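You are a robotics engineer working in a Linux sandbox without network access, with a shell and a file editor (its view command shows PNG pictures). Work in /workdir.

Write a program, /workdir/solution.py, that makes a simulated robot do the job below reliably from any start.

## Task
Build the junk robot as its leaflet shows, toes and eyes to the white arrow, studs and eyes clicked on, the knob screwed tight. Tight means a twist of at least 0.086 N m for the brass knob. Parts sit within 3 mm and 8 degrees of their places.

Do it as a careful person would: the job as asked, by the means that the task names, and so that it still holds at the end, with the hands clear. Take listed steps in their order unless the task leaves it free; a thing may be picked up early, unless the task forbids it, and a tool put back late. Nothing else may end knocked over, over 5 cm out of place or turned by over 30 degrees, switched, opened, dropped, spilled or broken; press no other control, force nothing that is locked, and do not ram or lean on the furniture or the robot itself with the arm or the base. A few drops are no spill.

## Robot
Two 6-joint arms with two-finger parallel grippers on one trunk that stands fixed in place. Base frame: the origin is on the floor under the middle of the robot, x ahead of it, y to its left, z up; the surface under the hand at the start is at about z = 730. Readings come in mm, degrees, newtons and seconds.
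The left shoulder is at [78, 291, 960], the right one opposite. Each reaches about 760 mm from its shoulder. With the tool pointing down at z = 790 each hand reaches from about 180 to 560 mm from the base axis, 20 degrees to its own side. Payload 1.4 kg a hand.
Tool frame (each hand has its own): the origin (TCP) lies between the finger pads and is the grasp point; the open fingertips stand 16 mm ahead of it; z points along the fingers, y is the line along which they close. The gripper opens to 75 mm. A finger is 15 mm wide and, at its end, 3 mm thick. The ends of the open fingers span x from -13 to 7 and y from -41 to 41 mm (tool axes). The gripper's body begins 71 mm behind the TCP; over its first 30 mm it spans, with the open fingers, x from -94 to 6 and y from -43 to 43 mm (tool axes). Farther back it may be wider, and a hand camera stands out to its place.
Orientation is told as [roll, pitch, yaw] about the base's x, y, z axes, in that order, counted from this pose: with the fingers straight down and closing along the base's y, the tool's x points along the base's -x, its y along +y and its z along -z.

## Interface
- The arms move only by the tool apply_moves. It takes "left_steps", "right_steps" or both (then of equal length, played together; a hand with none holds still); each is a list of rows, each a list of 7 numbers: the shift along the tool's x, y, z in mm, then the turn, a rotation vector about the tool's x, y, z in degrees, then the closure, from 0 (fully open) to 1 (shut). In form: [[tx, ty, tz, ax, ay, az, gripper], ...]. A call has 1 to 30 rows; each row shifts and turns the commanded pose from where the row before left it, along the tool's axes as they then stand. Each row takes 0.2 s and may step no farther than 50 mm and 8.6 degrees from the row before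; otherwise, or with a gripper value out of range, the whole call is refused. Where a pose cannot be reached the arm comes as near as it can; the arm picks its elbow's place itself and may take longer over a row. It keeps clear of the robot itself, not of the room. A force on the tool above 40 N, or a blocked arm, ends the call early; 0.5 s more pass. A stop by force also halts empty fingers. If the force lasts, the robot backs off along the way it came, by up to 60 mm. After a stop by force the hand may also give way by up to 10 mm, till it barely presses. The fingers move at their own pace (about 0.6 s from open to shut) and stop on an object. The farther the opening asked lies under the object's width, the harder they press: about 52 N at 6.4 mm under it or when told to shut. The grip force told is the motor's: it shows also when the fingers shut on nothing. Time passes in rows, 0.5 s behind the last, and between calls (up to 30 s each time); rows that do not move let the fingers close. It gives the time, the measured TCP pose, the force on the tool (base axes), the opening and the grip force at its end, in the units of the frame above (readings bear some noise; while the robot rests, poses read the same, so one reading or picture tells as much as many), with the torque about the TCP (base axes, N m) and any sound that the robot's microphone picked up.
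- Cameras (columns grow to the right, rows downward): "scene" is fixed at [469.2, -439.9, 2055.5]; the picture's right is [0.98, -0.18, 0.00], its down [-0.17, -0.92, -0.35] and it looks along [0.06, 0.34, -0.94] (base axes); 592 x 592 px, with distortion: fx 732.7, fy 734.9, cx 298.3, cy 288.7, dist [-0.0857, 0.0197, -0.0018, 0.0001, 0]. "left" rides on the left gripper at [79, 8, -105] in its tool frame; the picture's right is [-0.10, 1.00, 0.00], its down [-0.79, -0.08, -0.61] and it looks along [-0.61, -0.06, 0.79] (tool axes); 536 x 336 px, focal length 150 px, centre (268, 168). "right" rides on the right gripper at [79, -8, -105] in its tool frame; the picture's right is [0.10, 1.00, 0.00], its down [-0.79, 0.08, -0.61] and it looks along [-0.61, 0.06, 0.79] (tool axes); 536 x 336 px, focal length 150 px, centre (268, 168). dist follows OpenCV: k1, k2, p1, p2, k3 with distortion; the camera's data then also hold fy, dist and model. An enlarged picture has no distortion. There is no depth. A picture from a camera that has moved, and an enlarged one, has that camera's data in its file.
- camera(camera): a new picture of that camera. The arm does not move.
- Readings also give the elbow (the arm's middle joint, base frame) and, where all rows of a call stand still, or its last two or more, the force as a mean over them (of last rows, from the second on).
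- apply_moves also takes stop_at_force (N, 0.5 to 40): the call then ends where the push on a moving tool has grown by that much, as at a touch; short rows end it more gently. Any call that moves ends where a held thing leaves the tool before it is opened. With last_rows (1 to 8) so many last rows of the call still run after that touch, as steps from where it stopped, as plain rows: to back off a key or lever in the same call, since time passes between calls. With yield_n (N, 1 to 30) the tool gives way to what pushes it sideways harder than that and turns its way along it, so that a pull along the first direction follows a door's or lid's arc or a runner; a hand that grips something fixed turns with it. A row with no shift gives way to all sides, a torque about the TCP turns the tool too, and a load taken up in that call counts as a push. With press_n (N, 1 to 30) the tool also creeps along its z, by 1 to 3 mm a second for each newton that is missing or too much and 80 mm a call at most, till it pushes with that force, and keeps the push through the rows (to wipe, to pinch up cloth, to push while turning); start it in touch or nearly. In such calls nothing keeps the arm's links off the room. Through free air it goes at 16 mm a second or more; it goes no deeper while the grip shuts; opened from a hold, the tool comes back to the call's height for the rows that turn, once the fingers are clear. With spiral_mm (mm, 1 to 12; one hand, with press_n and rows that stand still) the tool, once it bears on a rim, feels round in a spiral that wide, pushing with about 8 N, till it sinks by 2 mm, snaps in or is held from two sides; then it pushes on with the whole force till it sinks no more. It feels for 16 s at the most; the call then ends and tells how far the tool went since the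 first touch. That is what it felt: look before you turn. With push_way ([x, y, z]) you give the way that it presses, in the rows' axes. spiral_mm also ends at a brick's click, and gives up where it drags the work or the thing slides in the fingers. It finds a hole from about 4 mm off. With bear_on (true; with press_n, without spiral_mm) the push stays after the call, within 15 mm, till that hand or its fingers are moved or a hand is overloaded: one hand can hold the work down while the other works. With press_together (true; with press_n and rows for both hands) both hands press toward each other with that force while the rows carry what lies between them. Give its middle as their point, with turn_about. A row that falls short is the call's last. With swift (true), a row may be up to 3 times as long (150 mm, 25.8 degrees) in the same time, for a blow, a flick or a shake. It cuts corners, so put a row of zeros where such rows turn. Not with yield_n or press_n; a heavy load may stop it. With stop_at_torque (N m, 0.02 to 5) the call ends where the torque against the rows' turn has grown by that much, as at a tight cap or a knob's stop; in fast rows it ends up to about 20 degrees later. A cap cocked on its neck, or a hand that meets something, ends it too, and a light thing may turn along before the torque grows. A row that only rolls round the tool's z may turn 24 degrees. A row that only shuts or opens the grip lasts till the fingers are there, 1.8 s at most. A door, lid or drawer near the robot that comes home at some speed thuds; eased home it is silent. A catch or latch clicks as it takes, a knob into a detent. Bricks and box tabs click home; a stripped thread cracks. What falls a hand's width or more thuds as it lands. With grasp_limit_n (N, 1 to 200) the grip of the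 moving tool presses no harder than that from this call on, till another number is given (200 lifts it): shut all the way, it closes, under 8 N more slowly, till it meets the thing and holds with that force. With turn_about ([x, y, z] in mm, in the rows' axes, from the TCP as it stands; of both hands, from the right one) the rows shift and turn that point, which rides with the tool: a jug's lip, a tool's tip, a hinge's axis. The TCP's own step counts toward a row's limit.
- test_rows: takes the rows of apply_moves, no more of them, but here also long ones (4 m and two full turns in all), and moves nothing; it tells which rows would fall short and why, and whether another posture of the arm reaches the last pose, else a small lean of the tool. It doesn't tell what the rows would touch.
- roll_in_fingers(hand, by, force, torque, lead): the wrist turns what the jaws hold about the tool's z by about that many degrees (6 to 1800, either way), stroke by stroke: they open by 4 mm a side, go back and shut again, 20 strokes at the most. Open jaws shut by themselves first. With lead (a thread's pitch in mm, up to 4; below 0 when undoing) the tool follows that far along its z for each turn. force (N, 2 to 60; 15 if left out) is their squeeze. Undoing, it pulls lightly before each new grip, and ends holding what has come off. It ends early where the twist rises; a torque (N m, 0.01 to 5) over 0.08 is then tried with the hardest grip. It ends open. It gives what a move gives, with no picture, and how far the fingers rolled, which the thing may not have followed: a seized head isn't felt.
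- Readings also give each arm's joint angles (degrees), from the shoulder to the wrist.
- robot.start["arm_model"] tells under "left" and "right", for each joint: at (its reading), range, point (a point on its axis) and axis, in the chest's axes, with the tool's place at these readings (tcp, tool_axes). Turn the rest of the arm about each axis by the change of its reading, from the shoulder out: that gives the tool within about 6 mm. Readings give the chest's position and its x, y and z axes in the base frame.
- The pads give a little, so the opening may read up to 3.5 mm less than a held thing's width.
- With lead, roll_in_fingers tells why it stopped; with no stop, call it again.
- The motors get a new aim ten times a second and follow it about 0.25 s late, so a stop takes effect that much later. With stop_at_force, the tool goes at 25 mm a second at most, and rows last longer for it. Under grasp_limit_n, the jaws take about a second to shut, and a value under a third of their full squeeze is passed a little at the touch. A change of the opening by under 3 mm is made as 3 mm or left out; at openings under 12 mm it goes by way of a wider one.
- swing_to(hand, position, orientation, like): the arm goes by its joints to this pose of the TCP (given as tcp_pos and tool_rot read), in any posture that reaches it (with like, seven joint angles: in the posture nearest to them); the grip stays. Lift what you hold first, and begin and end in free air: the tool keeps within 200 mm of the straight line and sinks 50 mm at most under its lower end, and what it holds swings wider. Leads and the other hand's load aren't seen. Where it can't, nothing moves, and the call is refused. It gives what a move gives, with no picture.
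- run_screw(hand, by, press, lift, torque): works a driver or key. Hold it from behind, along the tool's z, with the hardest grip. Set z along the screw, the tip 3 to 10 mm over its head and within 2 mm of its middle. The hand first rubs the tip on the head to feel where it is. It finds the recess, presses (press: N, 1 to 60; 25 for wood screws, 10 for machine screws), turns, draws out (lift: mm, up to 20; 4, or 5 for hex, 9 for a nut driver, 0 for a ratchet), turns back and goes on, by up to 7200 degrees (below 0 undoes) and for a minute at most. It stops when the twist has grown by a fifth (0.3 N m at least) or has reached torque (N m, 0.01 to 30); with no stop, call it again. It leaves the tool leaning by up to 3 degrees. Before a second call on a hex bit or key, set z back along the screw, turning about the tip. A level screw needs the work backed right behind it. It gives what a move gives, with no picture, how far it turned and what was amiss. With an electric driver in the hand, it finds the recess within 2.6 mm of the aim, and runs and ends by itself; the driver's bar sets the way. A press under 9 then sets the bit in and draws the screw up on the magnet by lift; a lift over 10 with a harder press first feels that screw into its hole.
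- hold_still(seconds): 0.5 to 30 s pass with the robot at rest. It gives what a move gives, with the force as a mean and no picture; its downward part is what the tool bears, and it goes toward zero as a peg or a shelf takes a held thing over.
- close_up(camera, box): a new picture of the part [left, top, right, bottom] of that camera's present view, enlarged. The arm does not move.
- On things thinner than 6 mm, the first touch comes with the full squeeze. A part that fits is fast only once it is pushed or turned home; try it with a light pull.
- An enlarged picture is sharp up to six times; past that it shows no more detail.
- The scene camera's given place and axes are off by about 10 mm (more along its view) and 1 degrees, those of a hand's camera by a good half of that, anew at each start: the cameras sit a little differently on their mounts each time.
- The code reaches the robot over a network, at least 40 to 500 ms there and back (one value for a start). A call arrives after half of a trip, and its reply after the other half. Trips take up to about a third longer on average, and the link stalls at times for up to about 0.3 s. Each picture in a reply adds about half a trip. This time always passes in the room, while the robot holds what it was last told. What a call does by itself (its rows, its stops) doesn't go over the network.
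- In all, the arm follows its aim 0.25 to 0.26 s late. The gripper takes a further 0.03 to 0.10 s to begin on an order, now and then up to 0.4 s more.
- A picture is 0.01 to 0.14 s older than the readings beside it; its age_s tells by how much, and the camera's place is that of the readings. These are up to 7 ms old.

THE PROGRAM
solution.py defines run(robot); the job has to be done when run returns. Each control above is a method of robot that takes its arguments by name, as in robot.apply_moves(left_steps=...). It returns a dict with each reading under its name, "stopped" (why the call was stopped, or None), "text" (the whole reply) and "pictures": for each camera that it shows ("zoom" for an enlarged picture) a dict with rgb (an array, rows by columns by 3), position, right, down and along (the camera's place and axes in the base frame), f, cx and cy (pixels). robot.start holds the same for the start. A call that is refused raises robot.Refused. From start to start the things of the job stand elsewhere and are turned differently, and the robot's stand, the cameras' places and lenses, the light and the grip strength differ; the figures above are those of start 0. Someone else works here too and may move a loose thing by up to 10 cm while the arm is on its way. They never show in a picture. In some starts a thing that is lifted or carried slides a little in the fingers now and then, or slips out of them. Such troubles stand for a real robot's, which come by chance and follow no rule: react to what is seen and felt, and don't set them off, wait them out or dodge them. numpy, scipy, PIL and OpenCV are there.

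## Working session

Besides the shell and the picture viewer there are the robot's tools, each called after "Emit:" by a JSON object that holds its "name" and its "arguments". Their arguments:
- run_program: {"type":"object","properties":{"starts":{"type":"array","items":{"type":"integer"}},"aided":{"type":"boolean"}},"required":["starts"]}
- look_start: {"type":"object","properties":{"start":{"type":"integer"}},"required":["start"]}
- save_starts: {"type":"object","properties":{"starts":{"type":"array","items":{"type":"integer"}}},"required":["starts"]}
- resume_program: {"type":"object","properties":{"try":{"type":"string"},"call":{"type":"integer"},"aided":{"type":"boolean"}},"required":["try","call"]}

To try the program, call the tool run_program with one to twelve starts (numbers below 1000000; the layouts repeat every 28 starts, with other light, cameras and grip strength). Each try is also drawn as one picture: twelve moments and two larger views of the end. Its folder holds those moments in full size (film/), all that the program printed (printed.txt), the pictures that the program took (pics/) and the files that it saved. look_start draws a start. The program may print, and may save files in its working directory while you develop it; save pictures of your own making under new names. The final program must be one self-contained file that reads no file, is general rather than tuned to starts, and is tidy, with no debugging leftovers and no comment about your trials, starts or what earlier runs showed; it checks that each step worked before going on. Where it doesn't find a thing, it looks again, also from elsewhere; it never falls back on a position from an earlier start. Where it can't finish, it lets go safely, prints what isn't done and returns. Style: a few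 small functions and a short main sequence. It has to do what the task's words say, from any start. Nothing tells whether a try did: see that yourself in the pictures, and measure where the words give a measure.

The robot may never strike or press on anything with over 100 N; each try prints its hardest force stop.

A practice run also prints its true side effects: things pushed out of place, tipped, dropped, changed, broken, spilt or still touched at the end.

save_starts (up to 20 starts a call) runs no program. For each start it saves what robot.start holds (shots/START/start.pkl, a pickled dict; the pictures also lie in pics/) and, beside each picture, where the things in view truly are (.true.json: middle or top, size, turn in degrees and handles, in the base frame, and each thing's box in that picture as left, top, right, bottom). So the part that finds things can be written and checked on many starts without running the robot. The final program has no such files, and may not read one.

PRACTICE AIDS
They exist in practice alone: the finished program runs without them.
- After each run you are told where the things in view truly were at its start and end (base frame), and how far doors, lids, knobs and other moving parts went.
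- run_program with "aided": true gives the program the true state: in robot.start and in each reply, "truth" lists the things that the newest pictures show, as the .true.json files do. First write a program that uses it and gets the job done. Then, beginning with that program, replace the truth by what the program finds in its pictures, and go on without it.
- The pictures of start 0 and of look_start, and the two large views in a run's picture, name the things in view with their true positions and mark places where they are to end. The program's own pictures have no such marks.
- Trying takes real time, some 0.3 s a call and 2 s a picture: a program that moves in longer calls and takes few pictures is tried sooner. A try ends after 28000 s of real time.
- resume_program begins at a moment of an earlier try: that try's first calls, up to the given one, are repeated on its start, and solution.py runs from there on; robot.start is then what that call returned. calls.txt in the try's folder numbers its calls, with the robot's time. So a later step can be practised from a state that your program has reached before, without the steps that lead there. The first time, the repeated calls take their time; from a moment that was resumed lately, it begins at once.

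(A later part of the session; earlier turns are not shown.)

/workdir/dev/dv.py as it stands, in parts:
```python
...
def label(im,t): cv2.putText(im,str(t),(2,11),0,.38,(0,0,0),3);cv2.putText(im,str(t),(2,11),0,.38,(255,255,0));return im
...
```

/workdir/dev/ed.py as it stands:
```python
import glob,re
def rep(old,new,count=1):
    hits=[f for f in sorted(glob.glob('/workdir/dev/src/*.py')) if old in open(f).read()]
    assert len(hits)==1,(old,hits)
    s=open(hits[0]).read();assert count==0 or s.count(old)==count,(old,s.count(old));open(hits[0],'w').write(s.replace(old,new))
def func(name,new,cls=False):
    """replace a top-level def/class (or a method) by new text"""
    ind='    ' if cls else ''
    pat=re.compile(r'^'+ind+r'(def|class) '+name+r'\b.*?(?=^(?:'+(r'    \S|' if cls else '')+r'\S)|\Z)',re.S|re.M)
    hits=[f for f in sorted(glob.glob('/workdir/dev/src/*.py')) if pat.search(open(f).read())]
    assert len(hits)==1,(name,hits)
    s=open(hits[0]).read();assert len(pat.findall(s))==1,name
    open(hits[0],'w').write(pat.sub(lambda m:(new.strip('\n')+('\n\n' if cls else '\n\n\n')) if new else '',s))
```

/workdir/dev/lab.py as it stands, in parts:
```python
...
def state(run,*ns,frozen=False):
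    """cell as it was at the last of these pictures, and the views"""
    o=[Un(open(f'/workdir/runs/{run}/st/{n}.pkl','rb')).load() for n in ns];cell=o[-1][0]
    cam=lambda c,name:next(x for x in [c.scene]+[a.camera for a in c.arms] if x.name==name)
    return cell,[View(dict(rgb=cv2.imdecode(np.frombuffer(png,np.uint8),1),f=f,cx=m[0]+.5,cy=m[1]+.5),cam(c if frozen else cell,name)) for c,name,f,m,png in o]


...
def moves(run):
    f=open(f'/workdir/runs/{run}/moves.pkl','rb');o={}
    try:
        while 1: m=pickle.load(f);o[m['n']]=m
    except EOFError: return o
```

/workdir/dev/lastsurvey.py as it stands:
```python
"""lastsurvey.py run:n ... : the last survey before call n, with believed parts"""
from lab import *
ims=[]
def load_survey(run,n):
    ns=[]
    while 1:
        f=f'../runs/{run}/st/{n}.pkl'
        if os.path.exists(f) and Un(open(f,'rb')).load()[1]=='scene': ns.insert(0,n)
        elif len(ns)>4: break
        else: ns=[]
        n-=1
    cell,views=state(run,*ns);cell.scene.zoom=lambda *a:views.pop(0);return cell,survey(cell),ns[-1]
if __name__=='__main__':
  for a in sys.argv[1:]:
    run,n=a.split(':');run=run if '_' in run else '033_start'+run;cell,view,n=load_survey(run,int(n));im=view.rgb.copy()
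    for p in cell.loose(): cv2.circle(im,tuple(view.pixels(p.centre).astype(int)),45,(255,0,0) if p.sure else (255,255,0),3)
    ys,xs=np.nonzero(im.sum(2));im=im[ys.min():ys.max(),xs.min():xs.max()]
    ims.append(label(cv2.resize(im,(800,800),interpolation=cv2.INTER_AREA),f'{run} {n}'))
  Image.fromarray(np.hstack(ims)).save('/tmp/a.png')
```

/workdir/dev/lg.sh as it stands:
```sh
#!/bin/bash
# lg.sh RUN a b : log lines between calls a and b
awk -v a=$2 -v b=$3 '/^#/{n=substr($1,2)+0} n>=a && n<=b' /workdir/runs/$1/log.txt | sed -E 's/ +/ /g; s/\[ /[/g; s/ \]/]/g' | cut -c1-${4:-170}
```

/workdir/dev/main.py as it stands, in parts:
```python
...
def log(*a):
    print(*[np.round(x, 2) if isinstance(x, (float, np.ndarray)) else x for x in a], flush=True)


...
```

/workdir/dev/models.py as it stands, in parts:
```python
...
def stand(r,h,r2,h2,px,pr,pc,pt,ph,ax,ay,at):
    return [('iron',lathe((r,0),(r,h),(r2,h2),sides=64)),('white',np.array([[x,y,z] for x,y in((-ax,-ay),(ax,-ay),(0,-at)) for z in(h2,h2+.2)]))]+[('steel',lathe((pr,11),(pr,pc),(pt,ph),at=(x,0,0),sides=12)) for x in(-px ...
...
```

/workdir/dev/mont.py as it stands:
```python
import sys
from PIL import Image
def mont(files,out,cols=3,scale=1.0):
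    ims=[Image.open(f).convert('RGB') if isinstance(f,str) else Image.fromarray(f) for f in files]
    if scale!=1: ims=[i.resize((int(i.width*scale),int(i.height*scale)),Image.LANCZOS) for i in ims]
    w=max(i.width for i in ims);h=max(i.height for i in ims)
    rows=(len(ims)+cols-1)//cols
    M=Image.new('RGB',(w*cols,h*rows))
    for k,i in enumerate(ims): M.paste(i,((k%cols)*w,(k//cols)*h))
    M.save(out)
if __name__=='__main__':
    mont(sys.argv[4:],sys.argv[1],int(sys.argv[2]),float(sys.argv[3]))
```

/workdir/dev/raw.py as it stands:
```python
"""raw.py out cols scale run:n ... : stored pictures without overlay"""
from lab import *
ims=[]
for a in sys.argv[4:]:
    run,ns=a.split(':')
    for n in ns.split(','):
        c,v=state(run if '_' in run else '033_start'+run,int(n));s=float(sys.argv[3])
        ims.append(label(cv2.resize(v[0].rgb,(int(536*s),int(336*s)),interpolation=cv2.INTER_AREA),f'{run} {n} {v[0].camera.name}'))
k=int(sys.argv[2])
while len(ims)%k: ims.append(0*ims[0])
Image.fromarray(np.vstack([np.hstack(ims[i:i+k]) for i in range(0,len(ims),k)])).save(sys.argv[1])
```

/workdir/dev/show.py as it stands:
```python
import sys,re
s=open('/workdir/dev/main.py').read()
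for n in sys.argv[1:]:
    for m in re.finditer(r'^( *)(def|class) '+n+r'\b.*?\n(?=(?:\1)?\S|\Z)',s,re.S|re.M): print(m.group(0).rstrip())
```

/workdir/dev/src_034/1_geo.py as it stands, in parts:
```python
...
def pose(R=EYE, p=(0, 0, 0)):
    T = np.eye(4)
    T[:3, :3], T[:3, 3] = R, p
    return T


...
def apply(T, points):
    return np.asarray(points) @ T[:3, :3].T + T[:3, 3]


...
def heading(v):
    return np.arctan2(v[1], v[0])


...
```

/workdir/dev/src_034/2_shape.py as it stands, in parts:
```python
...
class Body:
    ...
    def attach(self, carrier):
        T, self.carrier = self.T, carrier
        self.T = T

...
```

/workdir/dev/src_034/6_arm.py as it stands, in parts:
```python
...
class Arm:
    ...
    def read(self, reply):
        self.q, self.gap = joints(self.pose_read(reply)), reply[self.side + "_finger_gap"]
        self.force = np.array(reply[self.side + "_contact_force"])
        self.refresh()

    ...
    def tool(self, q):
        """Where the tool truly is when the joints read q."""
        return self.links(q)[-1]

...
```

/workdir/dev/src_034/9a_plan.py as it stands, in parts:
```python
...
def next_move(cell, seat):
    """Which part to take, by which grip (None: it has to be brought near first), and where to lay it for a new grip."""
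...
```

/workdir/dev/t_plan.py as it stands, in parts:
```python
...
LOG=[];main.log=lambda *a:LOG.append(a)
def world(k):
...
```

View /tmp/a.png

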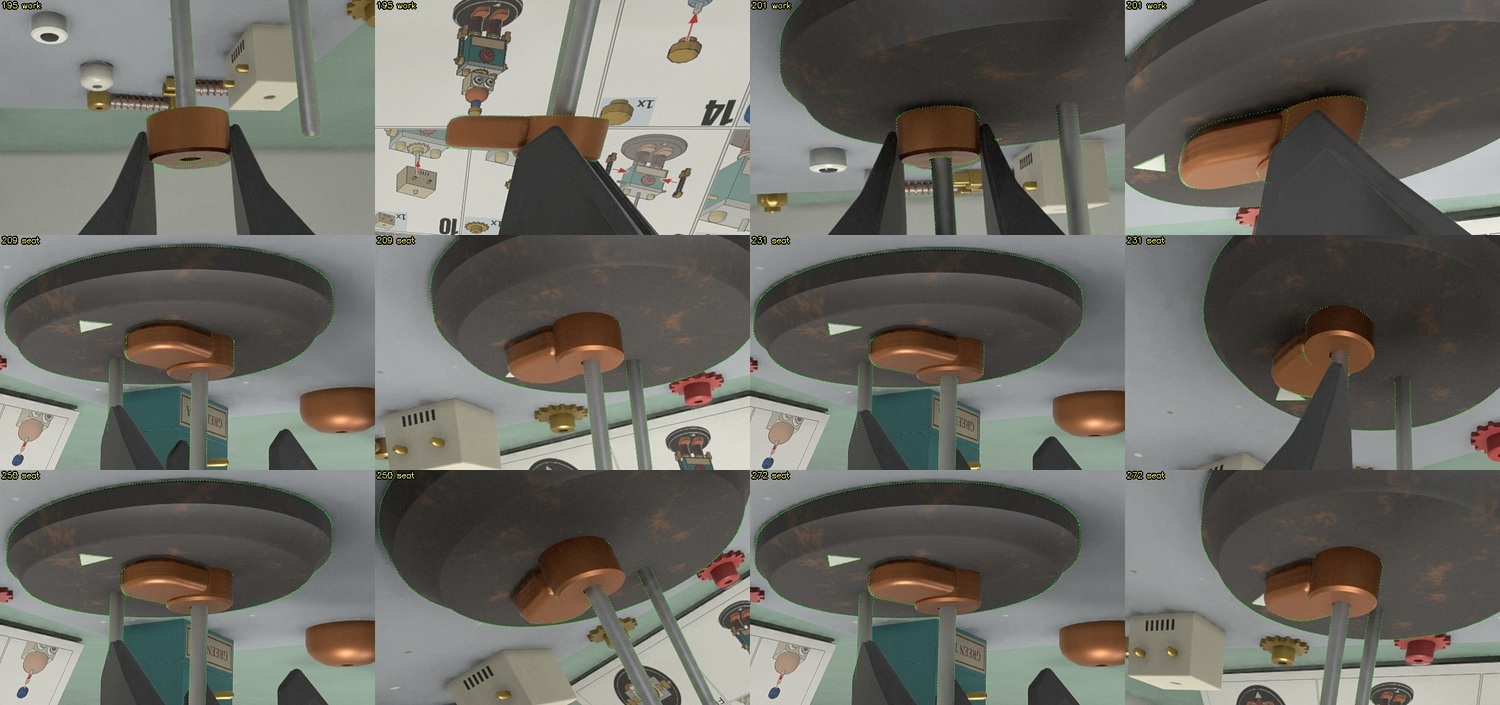

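```bash
cd /workdir/dev; cat mv.py; python3 mv.py 034_start165 199 226 | cut -c1-220; python3 show.py SHOE | head -30; bash lg.sh 034_start165 300 660 110 | grep -E "seat|turned|gap|trim" | head -60
```

```text
from lab import *
np.set_printoptions(precision=2,suppress=True,linewidth=200)
def moves(run):
    f=open(f'/workdir/runs/{run}/moves.pkl','rb');o=[]
    while 1:
        try:o.append(pickle.load(f))
        except EOFError: return o
if __name__=='__main__':
  a,b=map(int,sys.argv[2:4])
  for m in moves(sys.argv[1]):
    if a<=m['n']<=b:
        if m['by']=='glide': print(m['n'],m['side'][0],'G',len(m['cmd']),'want',(m['goal'][0]-m['q0'])/DEG,'miss',(m['q1']-m['goal'][0])/DEG,'lag',(m['cmd'][-2]-m['q1'])/DEG,m['f'])
        elif m['by']=='nudge' and len(sys.argv)>4: print(m['n'],m['side'][0],'N  want',(m['cmd'][1]-m['q0']-m['lead'].mean(0))/DEG,'got',(m['q1']-m['q0'])/DEG,'pulse',(m['cmd'][0]-m['q0'])/DEG,m['f'])
199 l G 17 want [  0.66  10.2    2.76 -13.06  -1.51   0.16] miss [-0.03 -0.1  -0.3   0.58  0.1   0.1 ] lag [ 0.5   1.12  0.72 -2.03 -0.97  0.77] [ 0.2  0.3 -0.9]
203 l G 11 want [ 0.7  -7.35  4.48  2.95 -0.48  0.51] miss [ 0.   -0.59 -0.31 -0.04  0.23 -0.02] lag [ 0.47 -1.4   0.73  1.37 -1.1   0.89] [0.6 0.2 0.3]
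204 r G 27 want [-19.16  44.37 -74.54  70.64  63.74 -63.66] miss [ 0.   -0.3   0.18  0.07 -0.19 -0.34] lag [-0.36  1.45  0.46 -1.31  1.12 -0.4 ] [-1.1  0.7  0.6]
207 l G 18 want [-22.16   4.34 -19.49  45.74  59.43 -77.08] miss [-0.05 -0.25  0.18 -0.07 -0.25  0.11] lag [-0.54  1.27 -1.54  1.41  1.54 -1.25] [-0.1  1.  -0.7]
211 l G 17 want [ 16.98  -5.17  17.54 -42.56 -44.02  61.07] miss [ 0.2   0.15  0.78  0.21 -0.26  0.01] lag [ 0.26  1.   -0.2  -1.66 -0.73  0.87] [-1.2  1.3 -2.1]
212 l G 9 want [ 0.27  4.71 -3.59 -2.31 -0.07  0.33] miss [-0.25  0.11 -0.41 -0.31  0.23  0.19] lag [ 0.61  0.96 -1.04 -1.25  0.05  0.69] [-0.3 -0.1 -0.5]
215 l G 8 want [-0.03  3.57  0.89 -3.8   0.91 -0.93] miss [ 0.01 -0.19 -0.25 -0.24  0.49 -0.26] lag [-0.05  1.21  0.53 -1.16  0.93 -0.93] [-0.5  0.3  0.2]
217 l G 6 want [ 0.05  1.67  0.26 -1.12 -0.97  0.54] miss [-0.06  0.   -0.33 -0.17  0.29 -0.22] lag [ 0.02  1.11  0.73 -1.12 -1.14  1.  ] [ 0.1 -0.2 -1.9]
224 l G 12 want [ 2.6  -0.19  0.64 -1.14 -8.68  8.93] miss [-0.08 -0.02 -0.02 -0.02  0.36 -0.14] lag [ 0.57 -1.67  0.43 -1.26 -1.21  0.93] [-0.1 -0.5 -0.4]
226 l G 12 want [-0.03 -9.95  6.22  3.74  0.02 -0.02] miss [-0.13 -0.35 -0.21 -0.05 -0.06  0.05] lag [ 0.08 -1.34  0.61  1.43  0.22 -0.19] [-0.3 -0.6  0.3]
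#314 seat 0.57 [0.15 0.33 -0.53] [0.22 -0.09 15.63]
#325 trim 3 [0.18 0.5 0.23]
#326 gap 22.9 24.0 [-0.4 1.1 0.6]
#327 trim 0 [0.08 0.17 0.53]
#336 seat 0.5 [-0.3 -0.3 -0.45] [0.22 0.46 16.64]
#348 trim 3 [-1.06 -0.3 0.28]
#349 gap 23.2 24.0 [-0.5 -0.2 0.3]
#350 trim 0 [-0.52 -0.02 0.53]
#358 seat 0.55 [-0.08 -0.32 -0.59] [0.13 -0.28 16.9]
#367 trim 1 [0.57 0.29 0.43]
#368 gap 22.9 24.0 [0.7 -0.8 -0.2]
#369 trim 0 [-0.45 -0.07 0.36]
#377 seat 0.55 [0.19 -0.31 -0.58] [0.14 0.17 15.11]
#386 trim 1 [-0.04 0.23 -0.83]
#387 gap 22.9 24.0 [0.3 0. -0.2]
#388 trim 0 [-0.46 0.17 0.51]
#412 seat 0.55 [0.23 -0.16 -0.5] [0.13 0.33 15.17]
#421 trim 1 [0.52 -0.17 0.26]
#422 gap 23.2 24.0 [-1. -1.1 -0.4]
#431 seat 0.53 [0.11 0.09 -0.42] [0.17 0.23 32.97]
#442 trim 0 [-0.66 -0.15 -0.6]
#443 gap 22.9 24.0 [-0.7 -1.1 0.2]
#444 trim 0 [-0.23 -0.76 0.86]
#452 seat 0.61 [0.1 -0.04 -0.57] [0.1 0.17 16.51]
#465 trim 2 [0.19 -1.16 -0.06]
#466 gap 23.2 24.0 [0.5 0.9 -0.1]
#475 seat 0.54 [0.12 0.11 -0.51] [0.08 0.18 34.79]
#488 trim 2 [-0.95 0.59 -0.06]
#489 gap 22.9 24.0 [-0.6 -0.4 -1.1]
#490 trim 0 [-0.25 0.52 0.72]
#512 seat 0.55 [-0.27 -0.32 -0.53] [0.3 0.04 16.4]
#524 trim 3 [0.28 0.89 -0.16]
#525 gap 22.9 24.0 [-0.1 -1.2 -0.6]
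#534 seat 0.51 [0.29 0.13 -0.49] [0.17 0.18 33.49]
#547 trim 2 [-0.51 0.19 0.26]
#548 gap 22.9 24.0 [0.2 -0.7 -0.1]
#549 trim 0 [-0.87 0.17 0.63]
#557 seat 0.48 [0.24 -0.04 -0.49] [0.1 0.12 16.17]
#571 trim 3 [0.26 -0.4 -0.1]
#572 gap 22.9 24.0 [-1. -2.3 0.4]
#581 seat 0.54 [0.2 0.3 -0.49] [0.22 0.17 32.89]
#594 trim 2 [-0.17 -0.51 0.25]
#595 gap 22.9 24.0 [0.6 -0.4 0.6]
#606 trim failed 10 [-0.56 -0.94 1.01]
#629 seat 0.53 [-0.4 -0.04 -0.61] [0.07 0.09 14.9]
#640 trim 3 [-0.26 0.36 -0.]
#641 gap 22.9 24.0 [0. 0.3 0.1]
#649 seat 0.52 [0.28 0.32 -0.47] [0.29 -0.24 31.02]
```

```bash
cd /workdir/dev; grep -n "SHOE = " -A6 src/3_parts.py; cat > t_.py <<'EOF'
from lab import *
np.set_printoptions(precision=1,suppress=True,linewidth=200)
run='034_start165';M=moves(run)
for n,a,b in ((201,199,204),(216,217,227),(419,420,426)):
    cell,v=state(run,n);arm=cell.arms[0];S=cell.seats[0].at()
    for k in range(a,b):
        if k in M and M[k]['side']=='left':
            T=inv(S)@arm.tool(M[k]['q1']);print(k,M[k]['by'],len(M[k]['cmd']),'tip',apply(T,16*Z),'z',T[:3,2]*10,'y',T[:3,1]*10,M[k]['f'],M[k]['m'],M[k]['o'])
    print()
EOF
python3 t_.py; python3 mont.py /tmp/a.png 3 0.8 ../runs/034_start165/ov/{0214,0216,0417,0419,0439,0441}_*.jpg
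```

```text
53:SHOE = Kind("copper shoe", ("copper", lathe((11.6, 0), (12, 0.4), (12, 11.2), (11.1, 12.1))),
54-            ("copper", np.vstack([box((-11.5, 11.5), (-15, -7), (0, 10), 1.4)] + [
55-                lathe((8.5, 0), (10.5, 2), (10.5, 8.5), (9.1, 10), at=(x, -22.9, 0)) for x in (-1.8, 1.8)])),
56-            bore(3.3, 12.1), rests=(0, 90, -90, 180), plain=False,
57-            grips=[((0, -12, 6), 24, [0]), ((0, 0, 6), 24, [-15, 15]), ((0, -10.7, 5.5), 45.4, [80, 90, 100])])
58-REEL = Kind("red reel", ("red", lathe((12.35, 1), (12.35, 31))), ("wood", lathe((12.95, 0), (12.95, 2.5))),
59-            ("wood", lathe((12.95, 29.5), (12.95, 32))), bore(3.3, 32),
199 glide 17 tip [ 0.7 -2.6  8.7] z [ 0.9 -6.9 -7.2] y [9.9 1.4 0. ] [ 0.2  0.3 -0.9] [0.03, 0.02, 0.01] {}
202 grip 1 tip [-1.8 -3.4  9.1] z [ 0.9 -6.9 -7.2] y [ 9.9  1.3 -0. ] [ 1.6 -0.7  0.4] [0.02, 0.07, -0.01] {}
203 glide 11 tip [-2.4 13.6 36.4] z [ 0.9 -7.  -7.1] y [9.9 1.3 0. ] [0.6 0.2 0.3] [0.0, -0.02, -0.02] {}

217 glide 6 tip [ 2.1 -7.4  8.3] z [ 3.  -6.4 -7. ] y [ 9.1  4.2 -0. ] [ 0.1 -0.2 -1.9] [-0.03, -0.09, 0.02] {}
218 nudge 2 tip [ 1.1 -2.6  4.8] z [ 3.  -6.3 -7.2] y [9.1 4.2 0. ] [-0.4 -1.1 -0.4] [0.0, 0.01, 0.03] {}
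219 nudge 2 tip [ 1.1 -6.8  7.4] z [ 3.  -6.4 -7.1] y [9.1 4.2 0. ] [-1.1  0.3 -0.8] [-0.01, -0.01, 0.0] {}
220 nudge 2 tip [ 0.3 -2.6  4.8] z [ 3.  -6.3 -7.2] y [9.1 4.2 0. ] [-0.7  1.  -0.8] [-0.02, 0.01, -0.03] {}
221 nudge 2 tip [ 1.  -6.4  7.2] z [ 3.  -6.4 -7.1] y [9.1 4.2 0. ] [ 0.  -0.1 -0.3] [0.01, 0.0, -0.01] {}
222 nudge 2 tip [ 1.6 -4.3  5.9] z [ 3.  -6.3 -7.1] y [9.  4.3 0.1] [-0.1  0.7  0.2] [0.0, 0.02, 0.02] {}
223 grip 1 tip [ 1.1 -4.6  6.1] z [ 3.  -6.3 -7.1] y [9.1 4.2 0. ] [-0.9  1.1  0.3] [-0.01, -0.01, -0.01] {'grasp_limit_n': 200}
224 glide 12 tip [ 0.8 -5.1  6.4] z [ 1.9 -6.8 -7.1] y [9.6 2.7 0.1] [-0.1 -0.5 -0.4] [-0.01, 0.0, 0.06] {}
225 grip 1 tip [-0.6 -5.5  6.4] z [ 1.9 -6.8 -7.1] y [9.6 2.6 0. ] [ 0.  -1.2 -0.8] [0.01, -0.02, -0.03] {}
226 glide 12 tip [-8.5 18.7 38.5] z [ 1.9 -6.8 -7. ] y [9.7 2.6 0. ] [-0.3 -0.6  0.3] [0.0, -0.01, -0.04] {}
```

View /tmp/a.png

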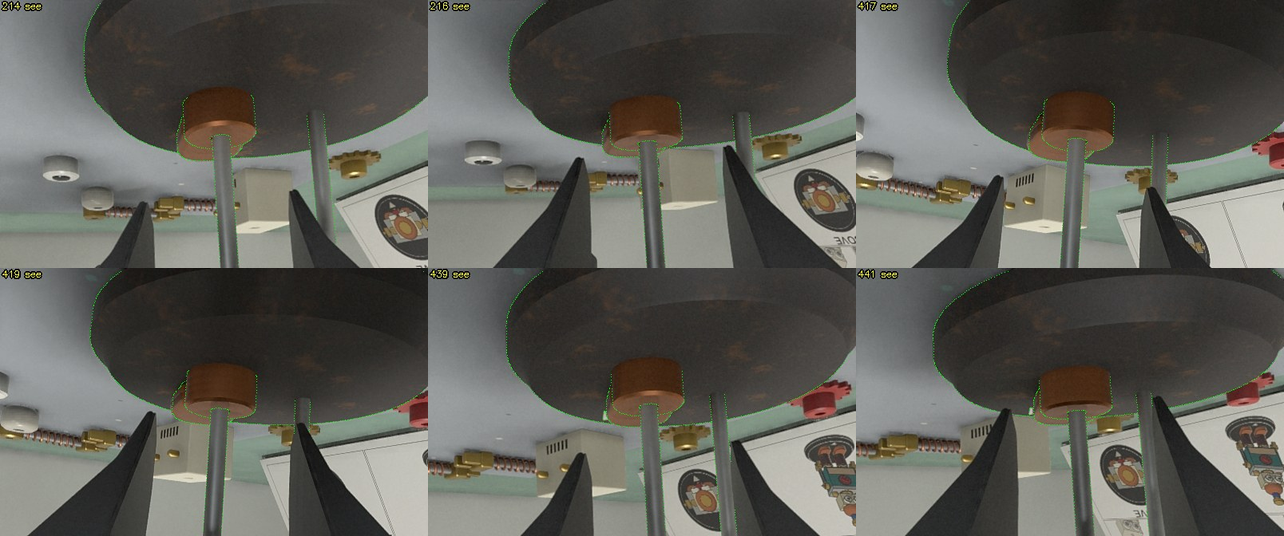

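```bash
cd /workdir/dev; cat > t_.py <<'EOF'
from lab import *
import re
np.set_printoptions(precision=1,suppress=True,linewidth=200)
for s in (147,150,151,153,159,163,164,166,167):
    run=f'034_start{s}';L=open(f'../runs/{run}/log.txt').read().split('==== seat');M=moves(run)
    for k in (0,1):
        txt=L[k+1];out=[]
        for m in re.finditer(r'#(\d+) +seat (\S+) \[(.*?)\] \[(.*?)\]',txt):
            n=int(m[1]);g=max(j for j in M if j<n and M[j]['by']=='grip' and not M[j]['o']);cell,v=state(run,n)
            arm=next(a for a in cell.arms if a.side==M[g]['side'])
            w=max(int(x) for x in re.findall(r'#(\d+) +(?:work|sees)',txt) if int(x)<g);c2,_=state(run,w);a2=next(a for a in c2.arms if a.side==arm.side)
            T=inv(c2.seats[k].at())@a2.tool(M[g]['q0']);out.append(f"#{n} tool {(heading(T[:,1])/DEG+45)%180-45:.0f} tip {apply(T,16*Z)[:2]} shoe {m[4].split()[-1]}")
        print(s,k,*out,sep=' | ')
EOF
python3 t_.py
```

```text
147 | 0 | #207 tool 81 tip [  4.1 -12.3] shoe 0.36
147 | 1 | #283 tool 9 tip [-0.7  5.4] shoe 0.14
150 | 0 | #229 tool -7 tip [0.5 5.3] shoe 0.1
150 | 1 | #305 tool -0 tip [ 0.  -8.8] shoe 0.2
151 | 0 | #224 tool -8 tip [0.5 3.7] shoe 0.34
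151 | 1 | #369 tool 5 tip [-0.6  5.2] shoe 0.41
153 | 0 | #210 tool -5 tip [0.1 4. ] shoe -1.75
153 | 1 | #262 tool 8 tip [-0.9  4.3] shoe 0.07
159 | 0 | #225 tool -10 tip [0.6 4. ] shoe 0.4
159 | 1 | #283 tool 104 tip [ -4.2 -12.3] shoe 1.29
163 | 0 | #295 tool -4 tip [-0.1  4. ] shoe 0.12
163 | 1 | #392 tool 7 tip [-1.   4.5] shoe 0.73
164 | 0 | #220 tool 80 tip [ -2.1 -10.8] shoe -3.38
164 | 1 | #290 tool 6 tip [-1.   4.3] shoe 0.04
166 | 0 | #232 tool 1 tip [-0.6 -9.1] shoe 1.24
166 | 1 | #341 tool 11 tip [-1.5  5.8] shoe 0.31
167 | 0 | #278 tool -11 tip [1.1 6. ] shoe -0.29
167 | 1 | #332 tool 8 tip [-1.2  5.1] shoe 0.18
```

```bash
cd /workdir/dev; cat > t_shoe.py <<'EOF'
from t_plan import *
G={'old':[((0,-12,6),24,[0]),((0,0,6),24,[-15,15]),((0,-10.7,5.5),45.4,[80,90,100])],'new':[((0,-12,6),24,[0]),((0,0,6),24,[0]),((0,-10.7,5.5),45.4,[80,90,100])]}
SHOE.grips=G[sys.argv[1]]
for k in (0,4,5,9,12,17,19,22,23):
  for yaw in (0,45,95,150):
    cell=world(k);cell.stand.T=cell.stand.T@pose(rot(Z*yaw*DEG));o=[]
    for s in cell.seats[:2]:
        LOG.clear();p,g,T=next_move(cell,s);o.append(f'{LOG[-1][1]:.1f}'+'*'*(T is not None));p.T=s.at();p.attach(s.host)
    print(*o,end=' | ')
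  print(k,flush=True)
EOF
(timeout 400 python3 t_shoe.py old > /tmp/o1 2>&1 &); timeout 400 python3 t_shoe.py new > /tmp/o2 2>&1; sleep 10; cat /tmp/o1; echo; cat /tmp/o2
```

```text
0.4 1.6* | 0.5 1.0 | 0.8 1.0 | 0.7 0.9 | 0
0.9 1.3 | 0.9 1.4 | 1.3 2.0 | 0.9 2.2* | 4
0.8 1.5 | 1.3 2.0 | 0.7 1.1 | 0.7 0.6 | 5
1.6* 3.2* | 1.3 1.9 | 1.1 1.9 | 0.7 2.0 | 9
1.3 1.2 | 1.3 1.2 | 1.2 0.6 | 0.4 0.4 | 12
0.4 9.0 | 1.0 9.0 | 1.9* 9.0 | 2.0 9.0 | 17
1.1 1.6 | 1.0 0.6 | 1.0 2.0 | 0.8 1.4 | 19
1.2 2.9* | 1.2 1.3 | 0.8 1.1 | 0.9 1.1 | 22
2.1 1.5* | 0.7 1.5 | 0.8 2.3* | 1.2 3.1* | 23

0.7 1.8* | 0.9 1.4 | 0.7 0.7 | 0.7 0.8 | 0
1.3 1.7 | 1.7 1.9* | 2.0 1.9* | 0.8 1.9* | 4
1.1 1.6 | 1.0 2.0 | 0.7 1.0 | 0.6 0.7 | 5
1.8* 2.5* | 1.3 1.4 | 1.1 1.2 | 0.7 1.3 | 9
1.3 1.2 | 1.3 1.2 | 1.2 1.3 | 0.7 0.8 | 12
0.8 9.0 | 0.8 9.0 | 1.9* 9.0 | 2.1* 9.0 | 17
2.0 1.6 | 1.8 1.9 | 0.8 2.0 | 0.7 0.8 | 19
1.2 2.9* | 0.9 1.2 | 0.7 1.0 | 0.7 1.0 | 22
2.3 2.3* | 1.9* 1.1 | 0.9 2.4* | 1.2 2.5* | 23
```

```bash
cd /workdir/dev; bash lg.sh 034_start159 1270 1600 120 | grep -v "marks\|turned" | head -70; cat raw.py lastsurvey.py
```

```text
#1272 trim 2 [0.11 -0.05 -1.03]
#1282 seat 0.56 [0.65 -0.07 0.32] [-0.5 -0.2 -0.36]
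#1282 == ckpt clock 2046 cpu 287 real 2924
#1282 ==== seat 16 bell dome
#1284 plan 0.53
#1284 take bell dome left lean 22.5 [291.95 224.12 753.1]
#1288 sees 0.63 0.6 [0.19 -0.24 0. 0. 0. -1.7]
#1290 sees 0.64 0.56 [0.01 -0.43 -0. 0. 0. 0.11]
#1291 trim 0 [0.06 -0.8 -0.15]
#1292 gap 42.0 44 [0.6 0.1 -0.4]
#1294 hold 0.63 [0.2 -0.07 -0.33 0.01 -0.13 0.25]
#1294 mounting 0.15 0
#1298 hold 0.68 [0.1 -0. -0.06 0.16 0.25 0.22]
#1302 work 0.45 [2.41 -0.42 12.87] [-0.02 0.13 0.] [0.7 -0.2 1.3]
#1303 trim 1 [0.13 0.2 -0.12]
#1305 work 0.43 [-0.68 -0.29 13.7] [2.06 0.11 0.] [-0.1 -0.6 -0.8]
#1305 trim 0 [-0.26 0.05 -0.51]
#1308 work 0.56 [0.41 0.1 -4.72] [2.23 2.3 0.] [-1.2 -0.7 -1.3]
#1311 work 0.49 [-0.7 -0.2 -28.] [-0.57 1.54 0.] [1.7 -1. 0.5]
#1314 work 0.48 [-0.22 1.06 -46.29] [0.04 -0.11 -0.] [2.4 -0.5 1.4]
#1320 seat 0.6 [-0.03 0.53 0.12] [0.06 0.01 0.93]
#1320 == ckpt clock 2095 cpu 297 real 3012
#1320 ==== seat 17 blue bead
#1322 plan 0.82
#1322 take blue bead right lean 45.0 [207.09 231.78 737.1]
#1327 sees 0.38 0.51 [0.14 0.29 -0. 0. -0. -0.11]
#1329 sees 0.44 0.12 [-0.48 0.21 0. 0. 0. 0.26]
#1335 trim 5 [0.47 -0.98 -0.26]
#1336 gap 18.0 19 [-0.4 -0.4 0.9]
#1338 hold 0.53 [0.01 0.14 0.43 0.1 -1.56 -0.16]
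#1338 mounting 0.29 0
#1343 hold 0.54 [-0.31 0.06 0.49 -0.16 -0.02 0.12]
#1347 work 0.58 [-2.03 1.27 16.24] [0.22 0.16 0.] [-1.9 -1.2 -0.7]
#1357 trim failed 10 [0.16 0.71 1.78]
#1359 work 0.59 [0.05 -1.29 13.74] [-0.66 0.82 0.] [1.7 1.3 1.6]
#1360 trim 1 [0.32 0.31 -0.39]
#1362 work 0.59 [0.09 -1.34 13.75] [-0.64 0.98 0.] [0.2 0.5 -0.4]
#1366 trim 4 [0.17 0.44 -0.71]
#1368 work 0.59 [1.17 -0.55 13.9] [-0.93 0.74 0.] [0.9 0.3 0.2]
#1370 trim 2 [-0.17 -0.19 -0.38]
#1372 work 0.59 [0.22 -0.96 13.98] [-0.73 1.02 0.] [-0.9 -1.8 -0.2]
#1372 trim 0 [0.13 0.23 -0.51]
#1375 work 0.53 [-0.23 0.19 -9.16] [-2.05 3.2 0.] [-1.5 -0.4 -0.5]
#1378 work 0.42 [-0.01 0.45 -24.18] [-0.11 -0.13 -0.] [1.3 2.2 1.5]
#1384 seat 0.44 [-0.13 0.07 -0.12] [0.22 0.25 1.8]
#1384 == ckpt clock 2173 cpu 312 real 3113
#1384 ==== seat 18 brass knob
#1386 plan 2.19
#1386 take brass knob right lean -45.0 [448.33 -237.26 742.83]
#1391 sees 0.27 0.48 [-0.51 -0.35 0.28 -0.7 -1.36 1.47]
#1393 sees 0.23 0.48 [-0.21 0.52 -0.01 0.68 -0.13 0.55]
#1393 !! Trying again: the brass knob does not lie as expected
#1415 tried 49 [('knob', 0.38, 88), ('knob', 0.38, 88), ('knob', 0.38, 88), ('knob', 0.38, 88), ('knob', 0.38, 88), ('kn
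#1415 examined brass knob 0.38 [447.77 -238.33 745.28] [-0.25 -0.52 2.27]
#1415 plan 2.71
#1415 take brass knob right lean -37.5 [447.77 -238.33 745.28]
#1419 sees 0.25 0.48 [-0.22 0.25 -1.74 2.68 2.64 0.68]
#1419 !! Trying again: the brass knob does not lie as expected
#1440 tried 49 [('knob', 0.37, 90), ('knob', 0.37, 90), ('knob', 0.36, 90), ('knob', 0.36, 90), ('knob', 0.35, 90), ('kn
#1440 examined brass knob 0.37 [448.11 -237.99 744.3] [0.34 0.34 -0.98]
#1440 plan 3.33
#1440 take brass knob right lean -37.5 [448.11 -237.99 744.3]
#1446 sees 0.26 0.47 [0.65 0.45 -1.22 -0.4 -1.96 -0.48]
#1446 !! Trying again: the brass knob does not lie as expected
#1467 tried 49 [('knob', 0.39, 87), ('knob', 0.38, 88), ('knob', 0.38, 87), ('knob', 0.38, 89), ('knob', 0.38, 88), ('kn
#1467 examined brass knob 0.39 [447.77 -237.47 744.92] [-0.34 0.52 0.62]
#1467 plan 3.51
#1467 take brass knob right lean -37.5 [447.77 -237.47 744.92]
#1472 sees 0.24 0.49 [0.2 0.65 -1.38 0.44 -3.45 1.53]
#1472 !! Trying again: the brass knob does not lie as expectedcat: raw.py: No such file or directory
cat: lastsurvey.py: No such file or directory
```

```bash
cd /workdir/dev; cat > e_.py <<'EOF'
from ed import *
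rep('((0, 0, 6), 24, [-15, 15])','((0, 0, 6), 24, [0])')
EOF
python3 e_.py; cat > raw.py <<'EOF'
"""raw.py out cols scale RUN:n,n ..."""
from lab import *
from mont import mont
ims=[]
for a in sys.argv[4:]:
    run,ns=a.split(':')
    for n in ns.split(','): ims.append(label(state(run,int(n))[1][0].rgb.copy(),f'{run[9:]} {n}'))
mont(ims,sys.argv[1],int(sys.argv[2]),float(sys.argv[3]))
EOF
grep -n "KNOB = " -A5 src/3_parts.py; bash lg.sh 034_start159 1550 1600 150 | grep -v "marks\|turned"; bash lg.sh 034_start159 0 160 150 | grep knob;  python3 mont.py /tmp/a.png 2 0.7 ../runs/034_start159/ov/{1391,1393,1415,1440,1446,1472}_*.jpg
```

```text
94:KNOB = Kind("brass knob", ("brass", lathe((8, 4.5), (12.7, 8.3), (12.7, 16.2), (11.4, 19), (5, 21.3), (0.5, 22))),
95-            ("brass", lathe((6.95, 0), (6.95, 7))), bore(3.3, 5),
96-            rests=(0, 55, 90, 165), grips=[((0, 0, 12.5), 25.5, ALL_ROUND)])
97-
98-FINGER = Shape(("finger", [[6, 0, 16], [-7, 0, 16], [5, 2.8, 16], [-6, 1.5, 16],
99-                           [6, 1.8, -60], [-74.3, 1.8, -60], [5, 16.3, -60], [-73.3, 3.3, -60]]),
#1551 tried 49 [('knob', 0.4, 89), ('knob', 0.4, 89), ('knob', 0.4, 89), ('knob', 0.39, 89), ('knob', 0.39, 90), ('knob', 0.39, 89)]
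#1551 examined brass knob 0.4 [447.44 -237.81 745.36] [-0.35 -0.74 2.01]
#1551 plan 3.0
#1551 take brass knob right lean -45.0 [447.44 -237.81 745.36]
#1556 sees 0.25 0.53 [0.79 1.01 -2.44 0.42 0.82 2.23]
#1556 !! Trying again: the brass knob does not lie as expected
#1576 tried 49 [('knob', 0.4, 87), ('knob', 0.4, 87), ('knob', 0.39, 87), ('knob', 0.39, 87), ('knob', 0.39, 87), ('knob', 0.38, 87)]
#1576 examined brass knob 0.4 [448.35 -237.45 744.08] [0.91 0.36 -1.28]
#1576 plan 2.98
#1576 take brass knob right lean -75.0 [448.35 -237.45 744.08]
#1580 sees 0.4 0.55 [-0.42 -0.77 1.04 0.88 -3.83 -0.84]
#1582 sees 0.34 0.51 [0.1 -0.13 -0.07 0.19 -0.38 0.46]
#1583 trim 0 [-0.59 -0.17 -0.22]
#1584 gap 24.7 25.5 [-1.2 -1.8 -0.8]
#1586 hold 0.29 [-0.48 0. 1.26 0.41 0.42 0.02]
#1586 mounting inf None
#1586 !! Trying again: the brass knob cannot be seated as it is held
#1586 !! GAVE UP brass knob
#1593 !! Trying again: stopped in row 8 (right hand): the held thing left the tool; the commanded pose is now the measured one
#25 found brass knob 0.41 [448.24 -237.46 742.7] 90.0 False
#155 tried 49 [('knob', 0.39, 90), ('knob', 0.39, 90), ('knob', 0.39, 90), ('knob', 0.38, 90), ('knob', 0.38, 90), ('knob', 0.38, 90)]
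#155 examined brass knob 0.39 [448.33 -237.26 742.83] [0.09 0.2 0.13]
```

View /tmp/a.png

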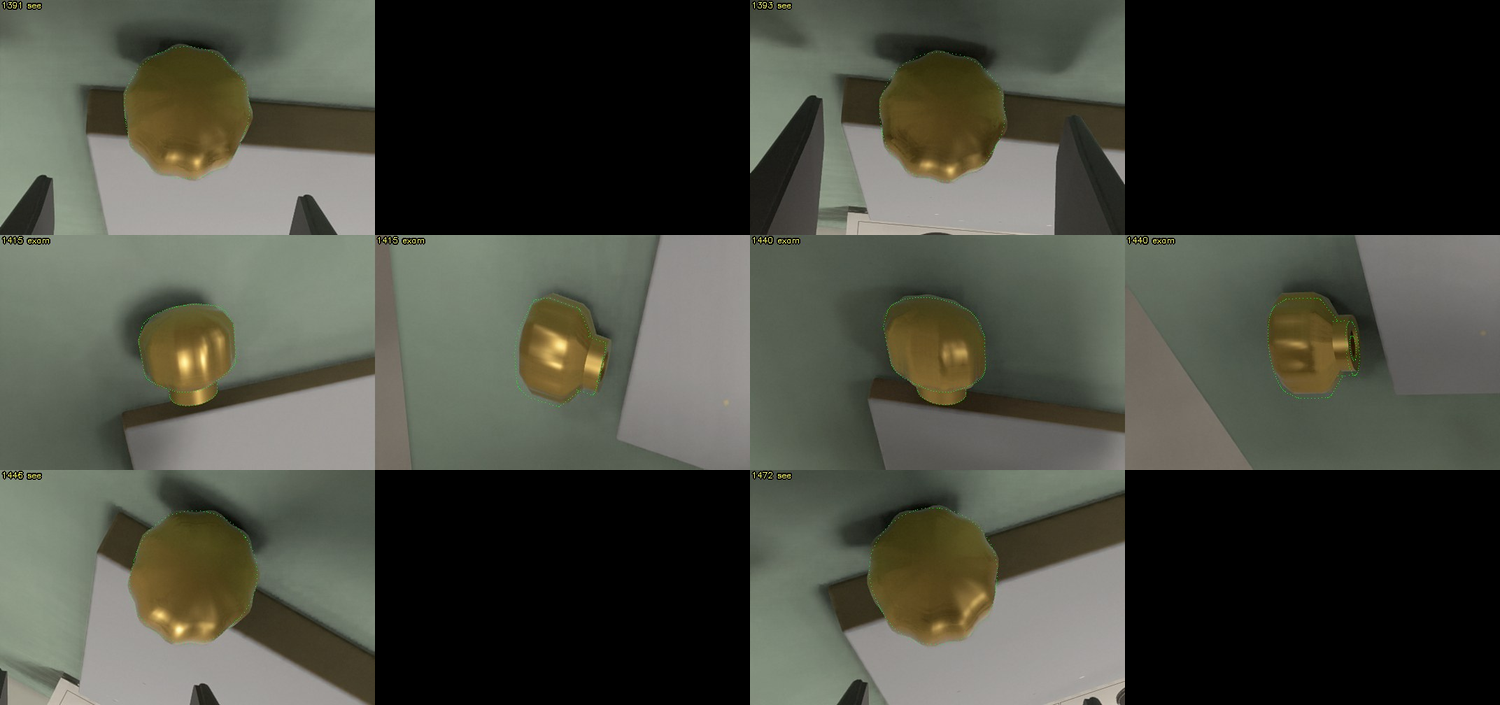

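```bash
cd /workdir/dev; python3 show.py fit agreement colour_match keep_best; cat > t_.py <<'EOF'
from lab import *
import re
from mont import mont
F=[]
for d in sorted(glob.glob('../runs/034_*')):
    for m in re.finditer(r'#(\d+) +sees (\S+) (\S+)',open(d+'/log.txt').read()):
        if float(m[2])<.31 and not(d.endswith('159') and int(m[1])>1395):
            F.append(label(np.array(Image.open(f'{d}/ov/{int(m[1]):04}_see.jpg'))[:,:536].copy(),f'          {d[-3:]} {m[2]} {m[3]}'))
print(len(F));mont(F,'/tmp/a.png',4,.7)
EOF
python3 t_.py
```

```text
def fit(views, bodies, free, others=(), reaches=(12, 5, 3)):
    """Move the free bodies and cameras until the outlines of the bodies lie on the pictures' edges.

    free gives for each the spread of its shift and turn. Returns each body's share of matched outline.
    """
    covariance = block_diag(*[np.diag(np.square(s)) if np.ndim(s) == 1 else s for s in free.values()])
    prior, x = np.linalg.inv(covariance), np.zeros(len(covariance))
    before = [(b.local @ inv(b.T), b.T) for b in free]
    for reach in reaches:
        found, total = [], 0
        for view in views:
            for n, body in enumerate(bodies):
                points, pixels, across, piece = outline(view, body, [*bodies, *others]) if view.covers(body) else [[]] * 4
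                if len(points) < 4:
                    continue
                c = apply(inv(view.camera.T), points)
                g = np.c_[across, -(across * c[:, :2]).sum(1) / c[:, 2]] * view.f / c[:, 2:] @ view.camera.T[:3, :3].T
                J = np.hstack([np.c_[g, np.cross(points - b.T[:3, 3], g)] * (body.rides(b) - (b is view.camera))
                               for b in free])
                i, offset, strength = edges_near(view, pixels, across, body.shape.colours[piece], reach)
                found.append((J, np.full(len(J), n), i + total, offset, strength))
                total += len(J)
        if not found:
            return np.zeros(len(bodies))
        J, owner, i, offset, strength = map(np.concatenate, zip(*found))
        step = search(J, i, offset, strength, reach, covariance) if reach == reaches[0] > 6 else 0 * x
        for blur in np.geomspace(max(reach / 5, 1), max(reach / 12, 0.7), 6):
            pull = strength ** 2 * np.exp(-0.5 * ((offset - (J @ step)[i]) / blur) ** 2)
            weight = np.bincount(i, pull, total)
            aim = np.bincount(i, pull * offset, total) / (weight + 1e-12)
            weight = weight / (weight + 0.15)
            A = J.T * weight / (2 * blur) ** 2
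            step = np.linalg.solve(A @ J + prior, A @ aim - prior @ x)
        x += step
        for b, (to_carrier, T), change in zip(free, before, x.reshape(-1, 6)):
            b.local = rigid(to_carrier @ twisted(T, change))
    return np.bincount(owner, weight, len(bodies)) / (np.bincount(owner, minlength=len(bodies)) + 5)
def agreement(view, body, others):
    """The share of a body's outline that lies on a picture's edges; a half where too little of it shows."""
    count = len(outline(view, body, others)[0])
    return (fit([view], [body], {view.camera: spread(0.01, 0.001)}, others, (3,))[0] * (count + 5) + 10) / (count + 20)
def colour_match(views, body, others):
    """From 0 to 1, how well the pictures show a body's colours where it is thought to be."""
    colours, piece = map(np.concatenate, zip(*[surface(view, body, others) for view in views]))
    names = np.array([p.colour for p in body.shape.pieces])[piece]
    like = likeness(tints(colours), body.shape.colours[piece].T)
    groups = [like[names == name] for name in set(names) - set(VAGUE)]
    return sum(g.sum() / np.sqrt(len(g)) for g in groups) / (sum(np.sqrt(len(g)) for g in groups) + 0.5)
def keep_best(bodies, attempt, variants, enough=np.inf):
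    """Try variants of a fit, each from the bodies' present poses, until one scores enough. Returns the best score."""
    def put(poses):
        for body, local in zip(bodies, poses):
            body.local = local

    start, results = [body.local for body in bodies], []
    for variant in variants:
        put(start)
        results.append((attempt(variant), [body.local for body in bodies]))
        if results[-1][0] > enough:
            break
    score, best = max(results, key=lambda r: r[0])
    put(best)
    return score
14
```

View /tmp/a.png

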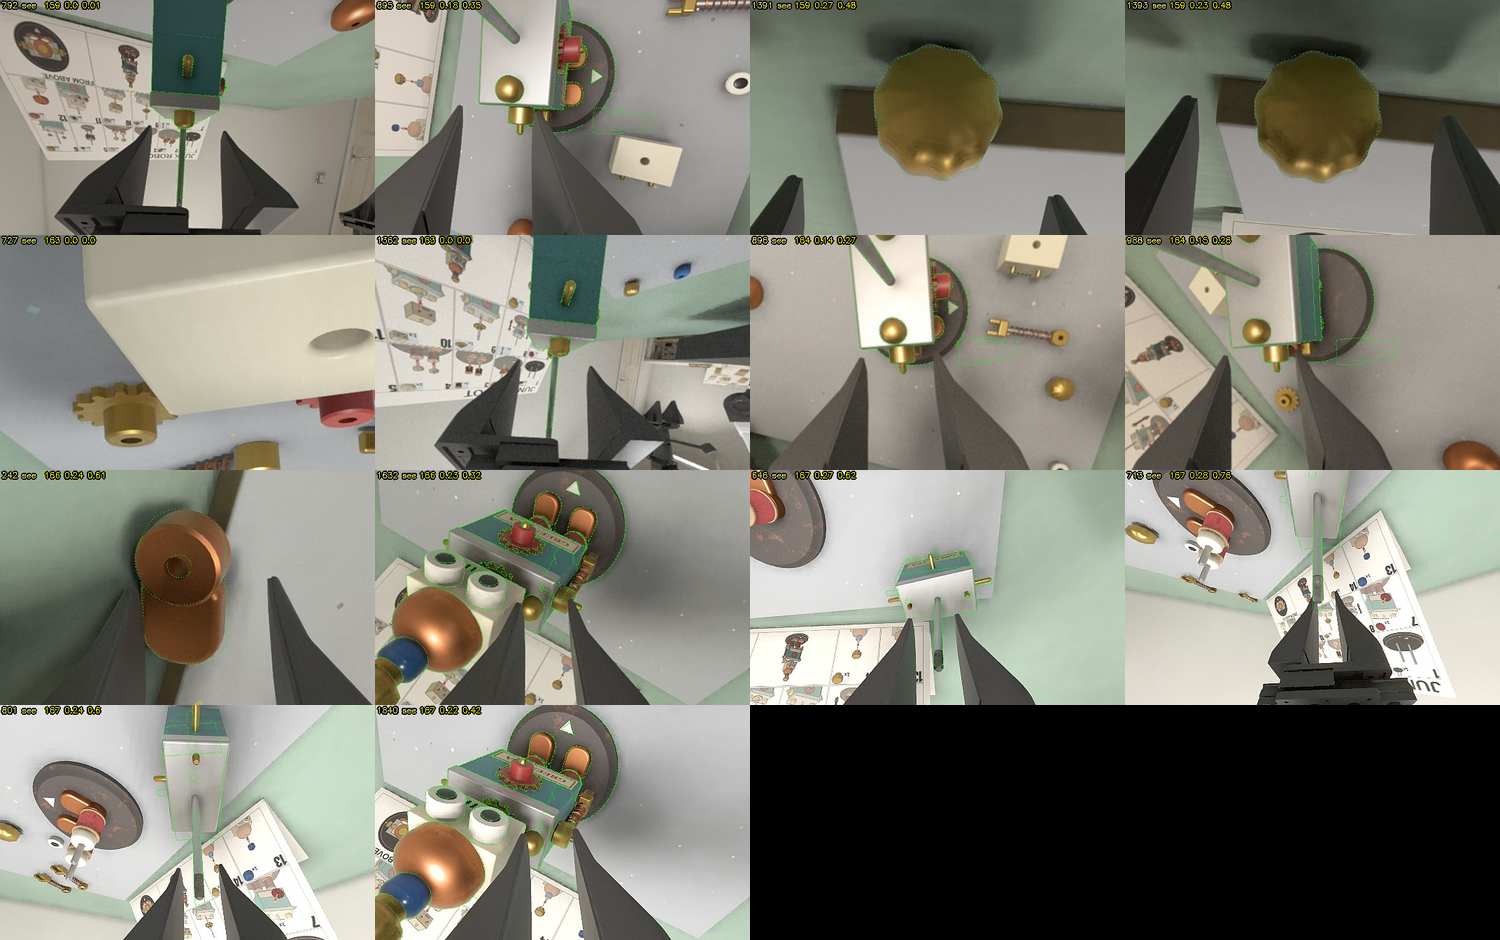

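```bash
cd /workdir/dev; for s in 147 150 151 153 159 163 164 166 167; do echo -n "$s: "; awk '/==== seat/{k=$4} (k==9||k==10||k==11)&&/ seat [0-9.]+ \[/{print k,$0}' ../runs/034_start$s/log.txt | sed -E 's/\[ */[/g; s/ +/ /g; s/\[[^ ]+ [^ ]+ ([^ ]+) ?\] \[[^ ]+ [^ ]+ ([^ ]+) ?\]/o\1 t\2/; s/ seat//' | tr '\n' '|'; echo; done; grep -n "LIMB = " -A8 src/3_parts.py
```

```text
147: 9 #671 0.57 o0.26 t-5.71|10 #743 0.52 o0.48 t0.9|11 #843 0.38 o0.6 t0.28|9 #1436 0.56 o0.72 t6.22|10 #1444 0.51 o0.39 t-0.55|11 #1453 0.45 o0.06 t153.87|11 #1459 0.5 o-0.04 t-0.41|
150: 9 #785 0.5 o0.16 t-10.75|10 #945 0.53 o0.92 t0.65|11 #1023 0.5 o0.09 t-1.23|9 #1962 0.49 o0.62 t-0.19|10 #1970 0.53 o0.17 t-0.11|11 #1978 0.52 o0.44 t-0.41|
151: 9 #782 0.51 o0.33 t6.19|10 #882 0.49 o0.16 t0.49|11 #976 0.5 o-0.01 t-2.35|9 #1518 0.55 o0.37 t6.21|10 #1526 0.49 o0.23 t-104.4|10 #1532 0.44 o0.22 t-0.34|11 #1540 0.52 o-0.13 t-0.46|
153: 9 #715 0.52 o0.38 t12.58|10 #831 0.5 o0.94 t0.76|11 #899 0.49 o0.42 t-0.74|9 #1555 0.41 o0.2 t6.02|10 #1563 0.47 o0.87 t-0.58|11 #1571 0.56 o0.13 t-144.07|11 #1605 0.54 o0.18 t-0.51|
159: 9 #784 0.51 o0.31 t11.6|10 #889 0.56 o0.63 t115.64|10 #917 0.52 o0.65 t-0.53|11 #977 0.5 o0.38 t-1.27|
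163: 9 #883 0.49 o0.23 t-3.18|11 #1443 0.51 o0.77 t0.37|9 #1989 0.51 o0.46 t-0.13|
164: 9 #818 0.44 o0.26 t-6.85|10 #888 0.52 o0.39 t134.19|10 #917 0.46 o0.62 t-0.08|11 #980 0.52 o0.85 t116.59|11 #1006 0.5 o0.34 t0.09|9 #2120 0.41 o0.1 t2.87|10 #2129 0.49 o0.49 t-0.25|11 #2138 0.56 o0.99 t-0.01|
166: 9 #901 0.49 o0.51 t7.71|10 #959 0.47 o0.46 t0.7|11 #1032 0.51 o0.37 t0.42|9 #1581 0.53 o0.07 t2.96|10 #1588 0.51 o0.64 t-143.24|10 #1624 0.52 o0.11 t135.37|10 #1654 0.54 o0.19 t-0.56|11 #1662 0.54 o0.38 t-0.35|
167: 9 #1015 0.55 o0.46 t8.66|10 #1134 0.54 o0.28 t0.57|11 #1224 0.53 o0. t-1.16|9 #1824 0.52 o0.03 t2.73|10 #1832 0.56 o0.49 t136.9|10 #1858 0.51 o0.59 t-0.61|11 #1867 0.52 o0.05 t-0.33|
74:LIMB = Kind("spring arm", ("brass", lathe((7.9, 0), (8.7, 0.8), (8.7, 11.2), (7.9, 12))),
75-            ("coil", lathe((3, 7), (3, 56), at=(0, 0, 6), along=-Y)), bore(2.8, 12),
76-            ("brass", box((-8.7, 8.7), (-64.4, -55.4), (0.1, 11.9), 0.8)),
77-            *[("brass", box((s * 8.7, s * 4.3), (-75.7, -63.4), (2.2, 9.8), 0.6)) for s in (1, -1)],
78-            rests=(0, 90), plain=False, ends_alike=True, swing=90,
79-            grips=[((0, 0, 6), 17.4, [0, -20, 20, -40, 40]), ((0, -62, 6), 17.4, [0]), ((0, -30, 6), 6, [0]),
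80-                   *[((0, -34, 6), 6, [0], tilt) for tilt in (60, 90, 120)]])
81-COLLAR = Kind("collar cog", *cog("brass", 16.95, 3.3), rests=(0, 135, 180),
82-              grips=[((0, 0, 9), 16, ALL_ROUND), ((0, 0, 1), 34, ALL_ROUND)])
```

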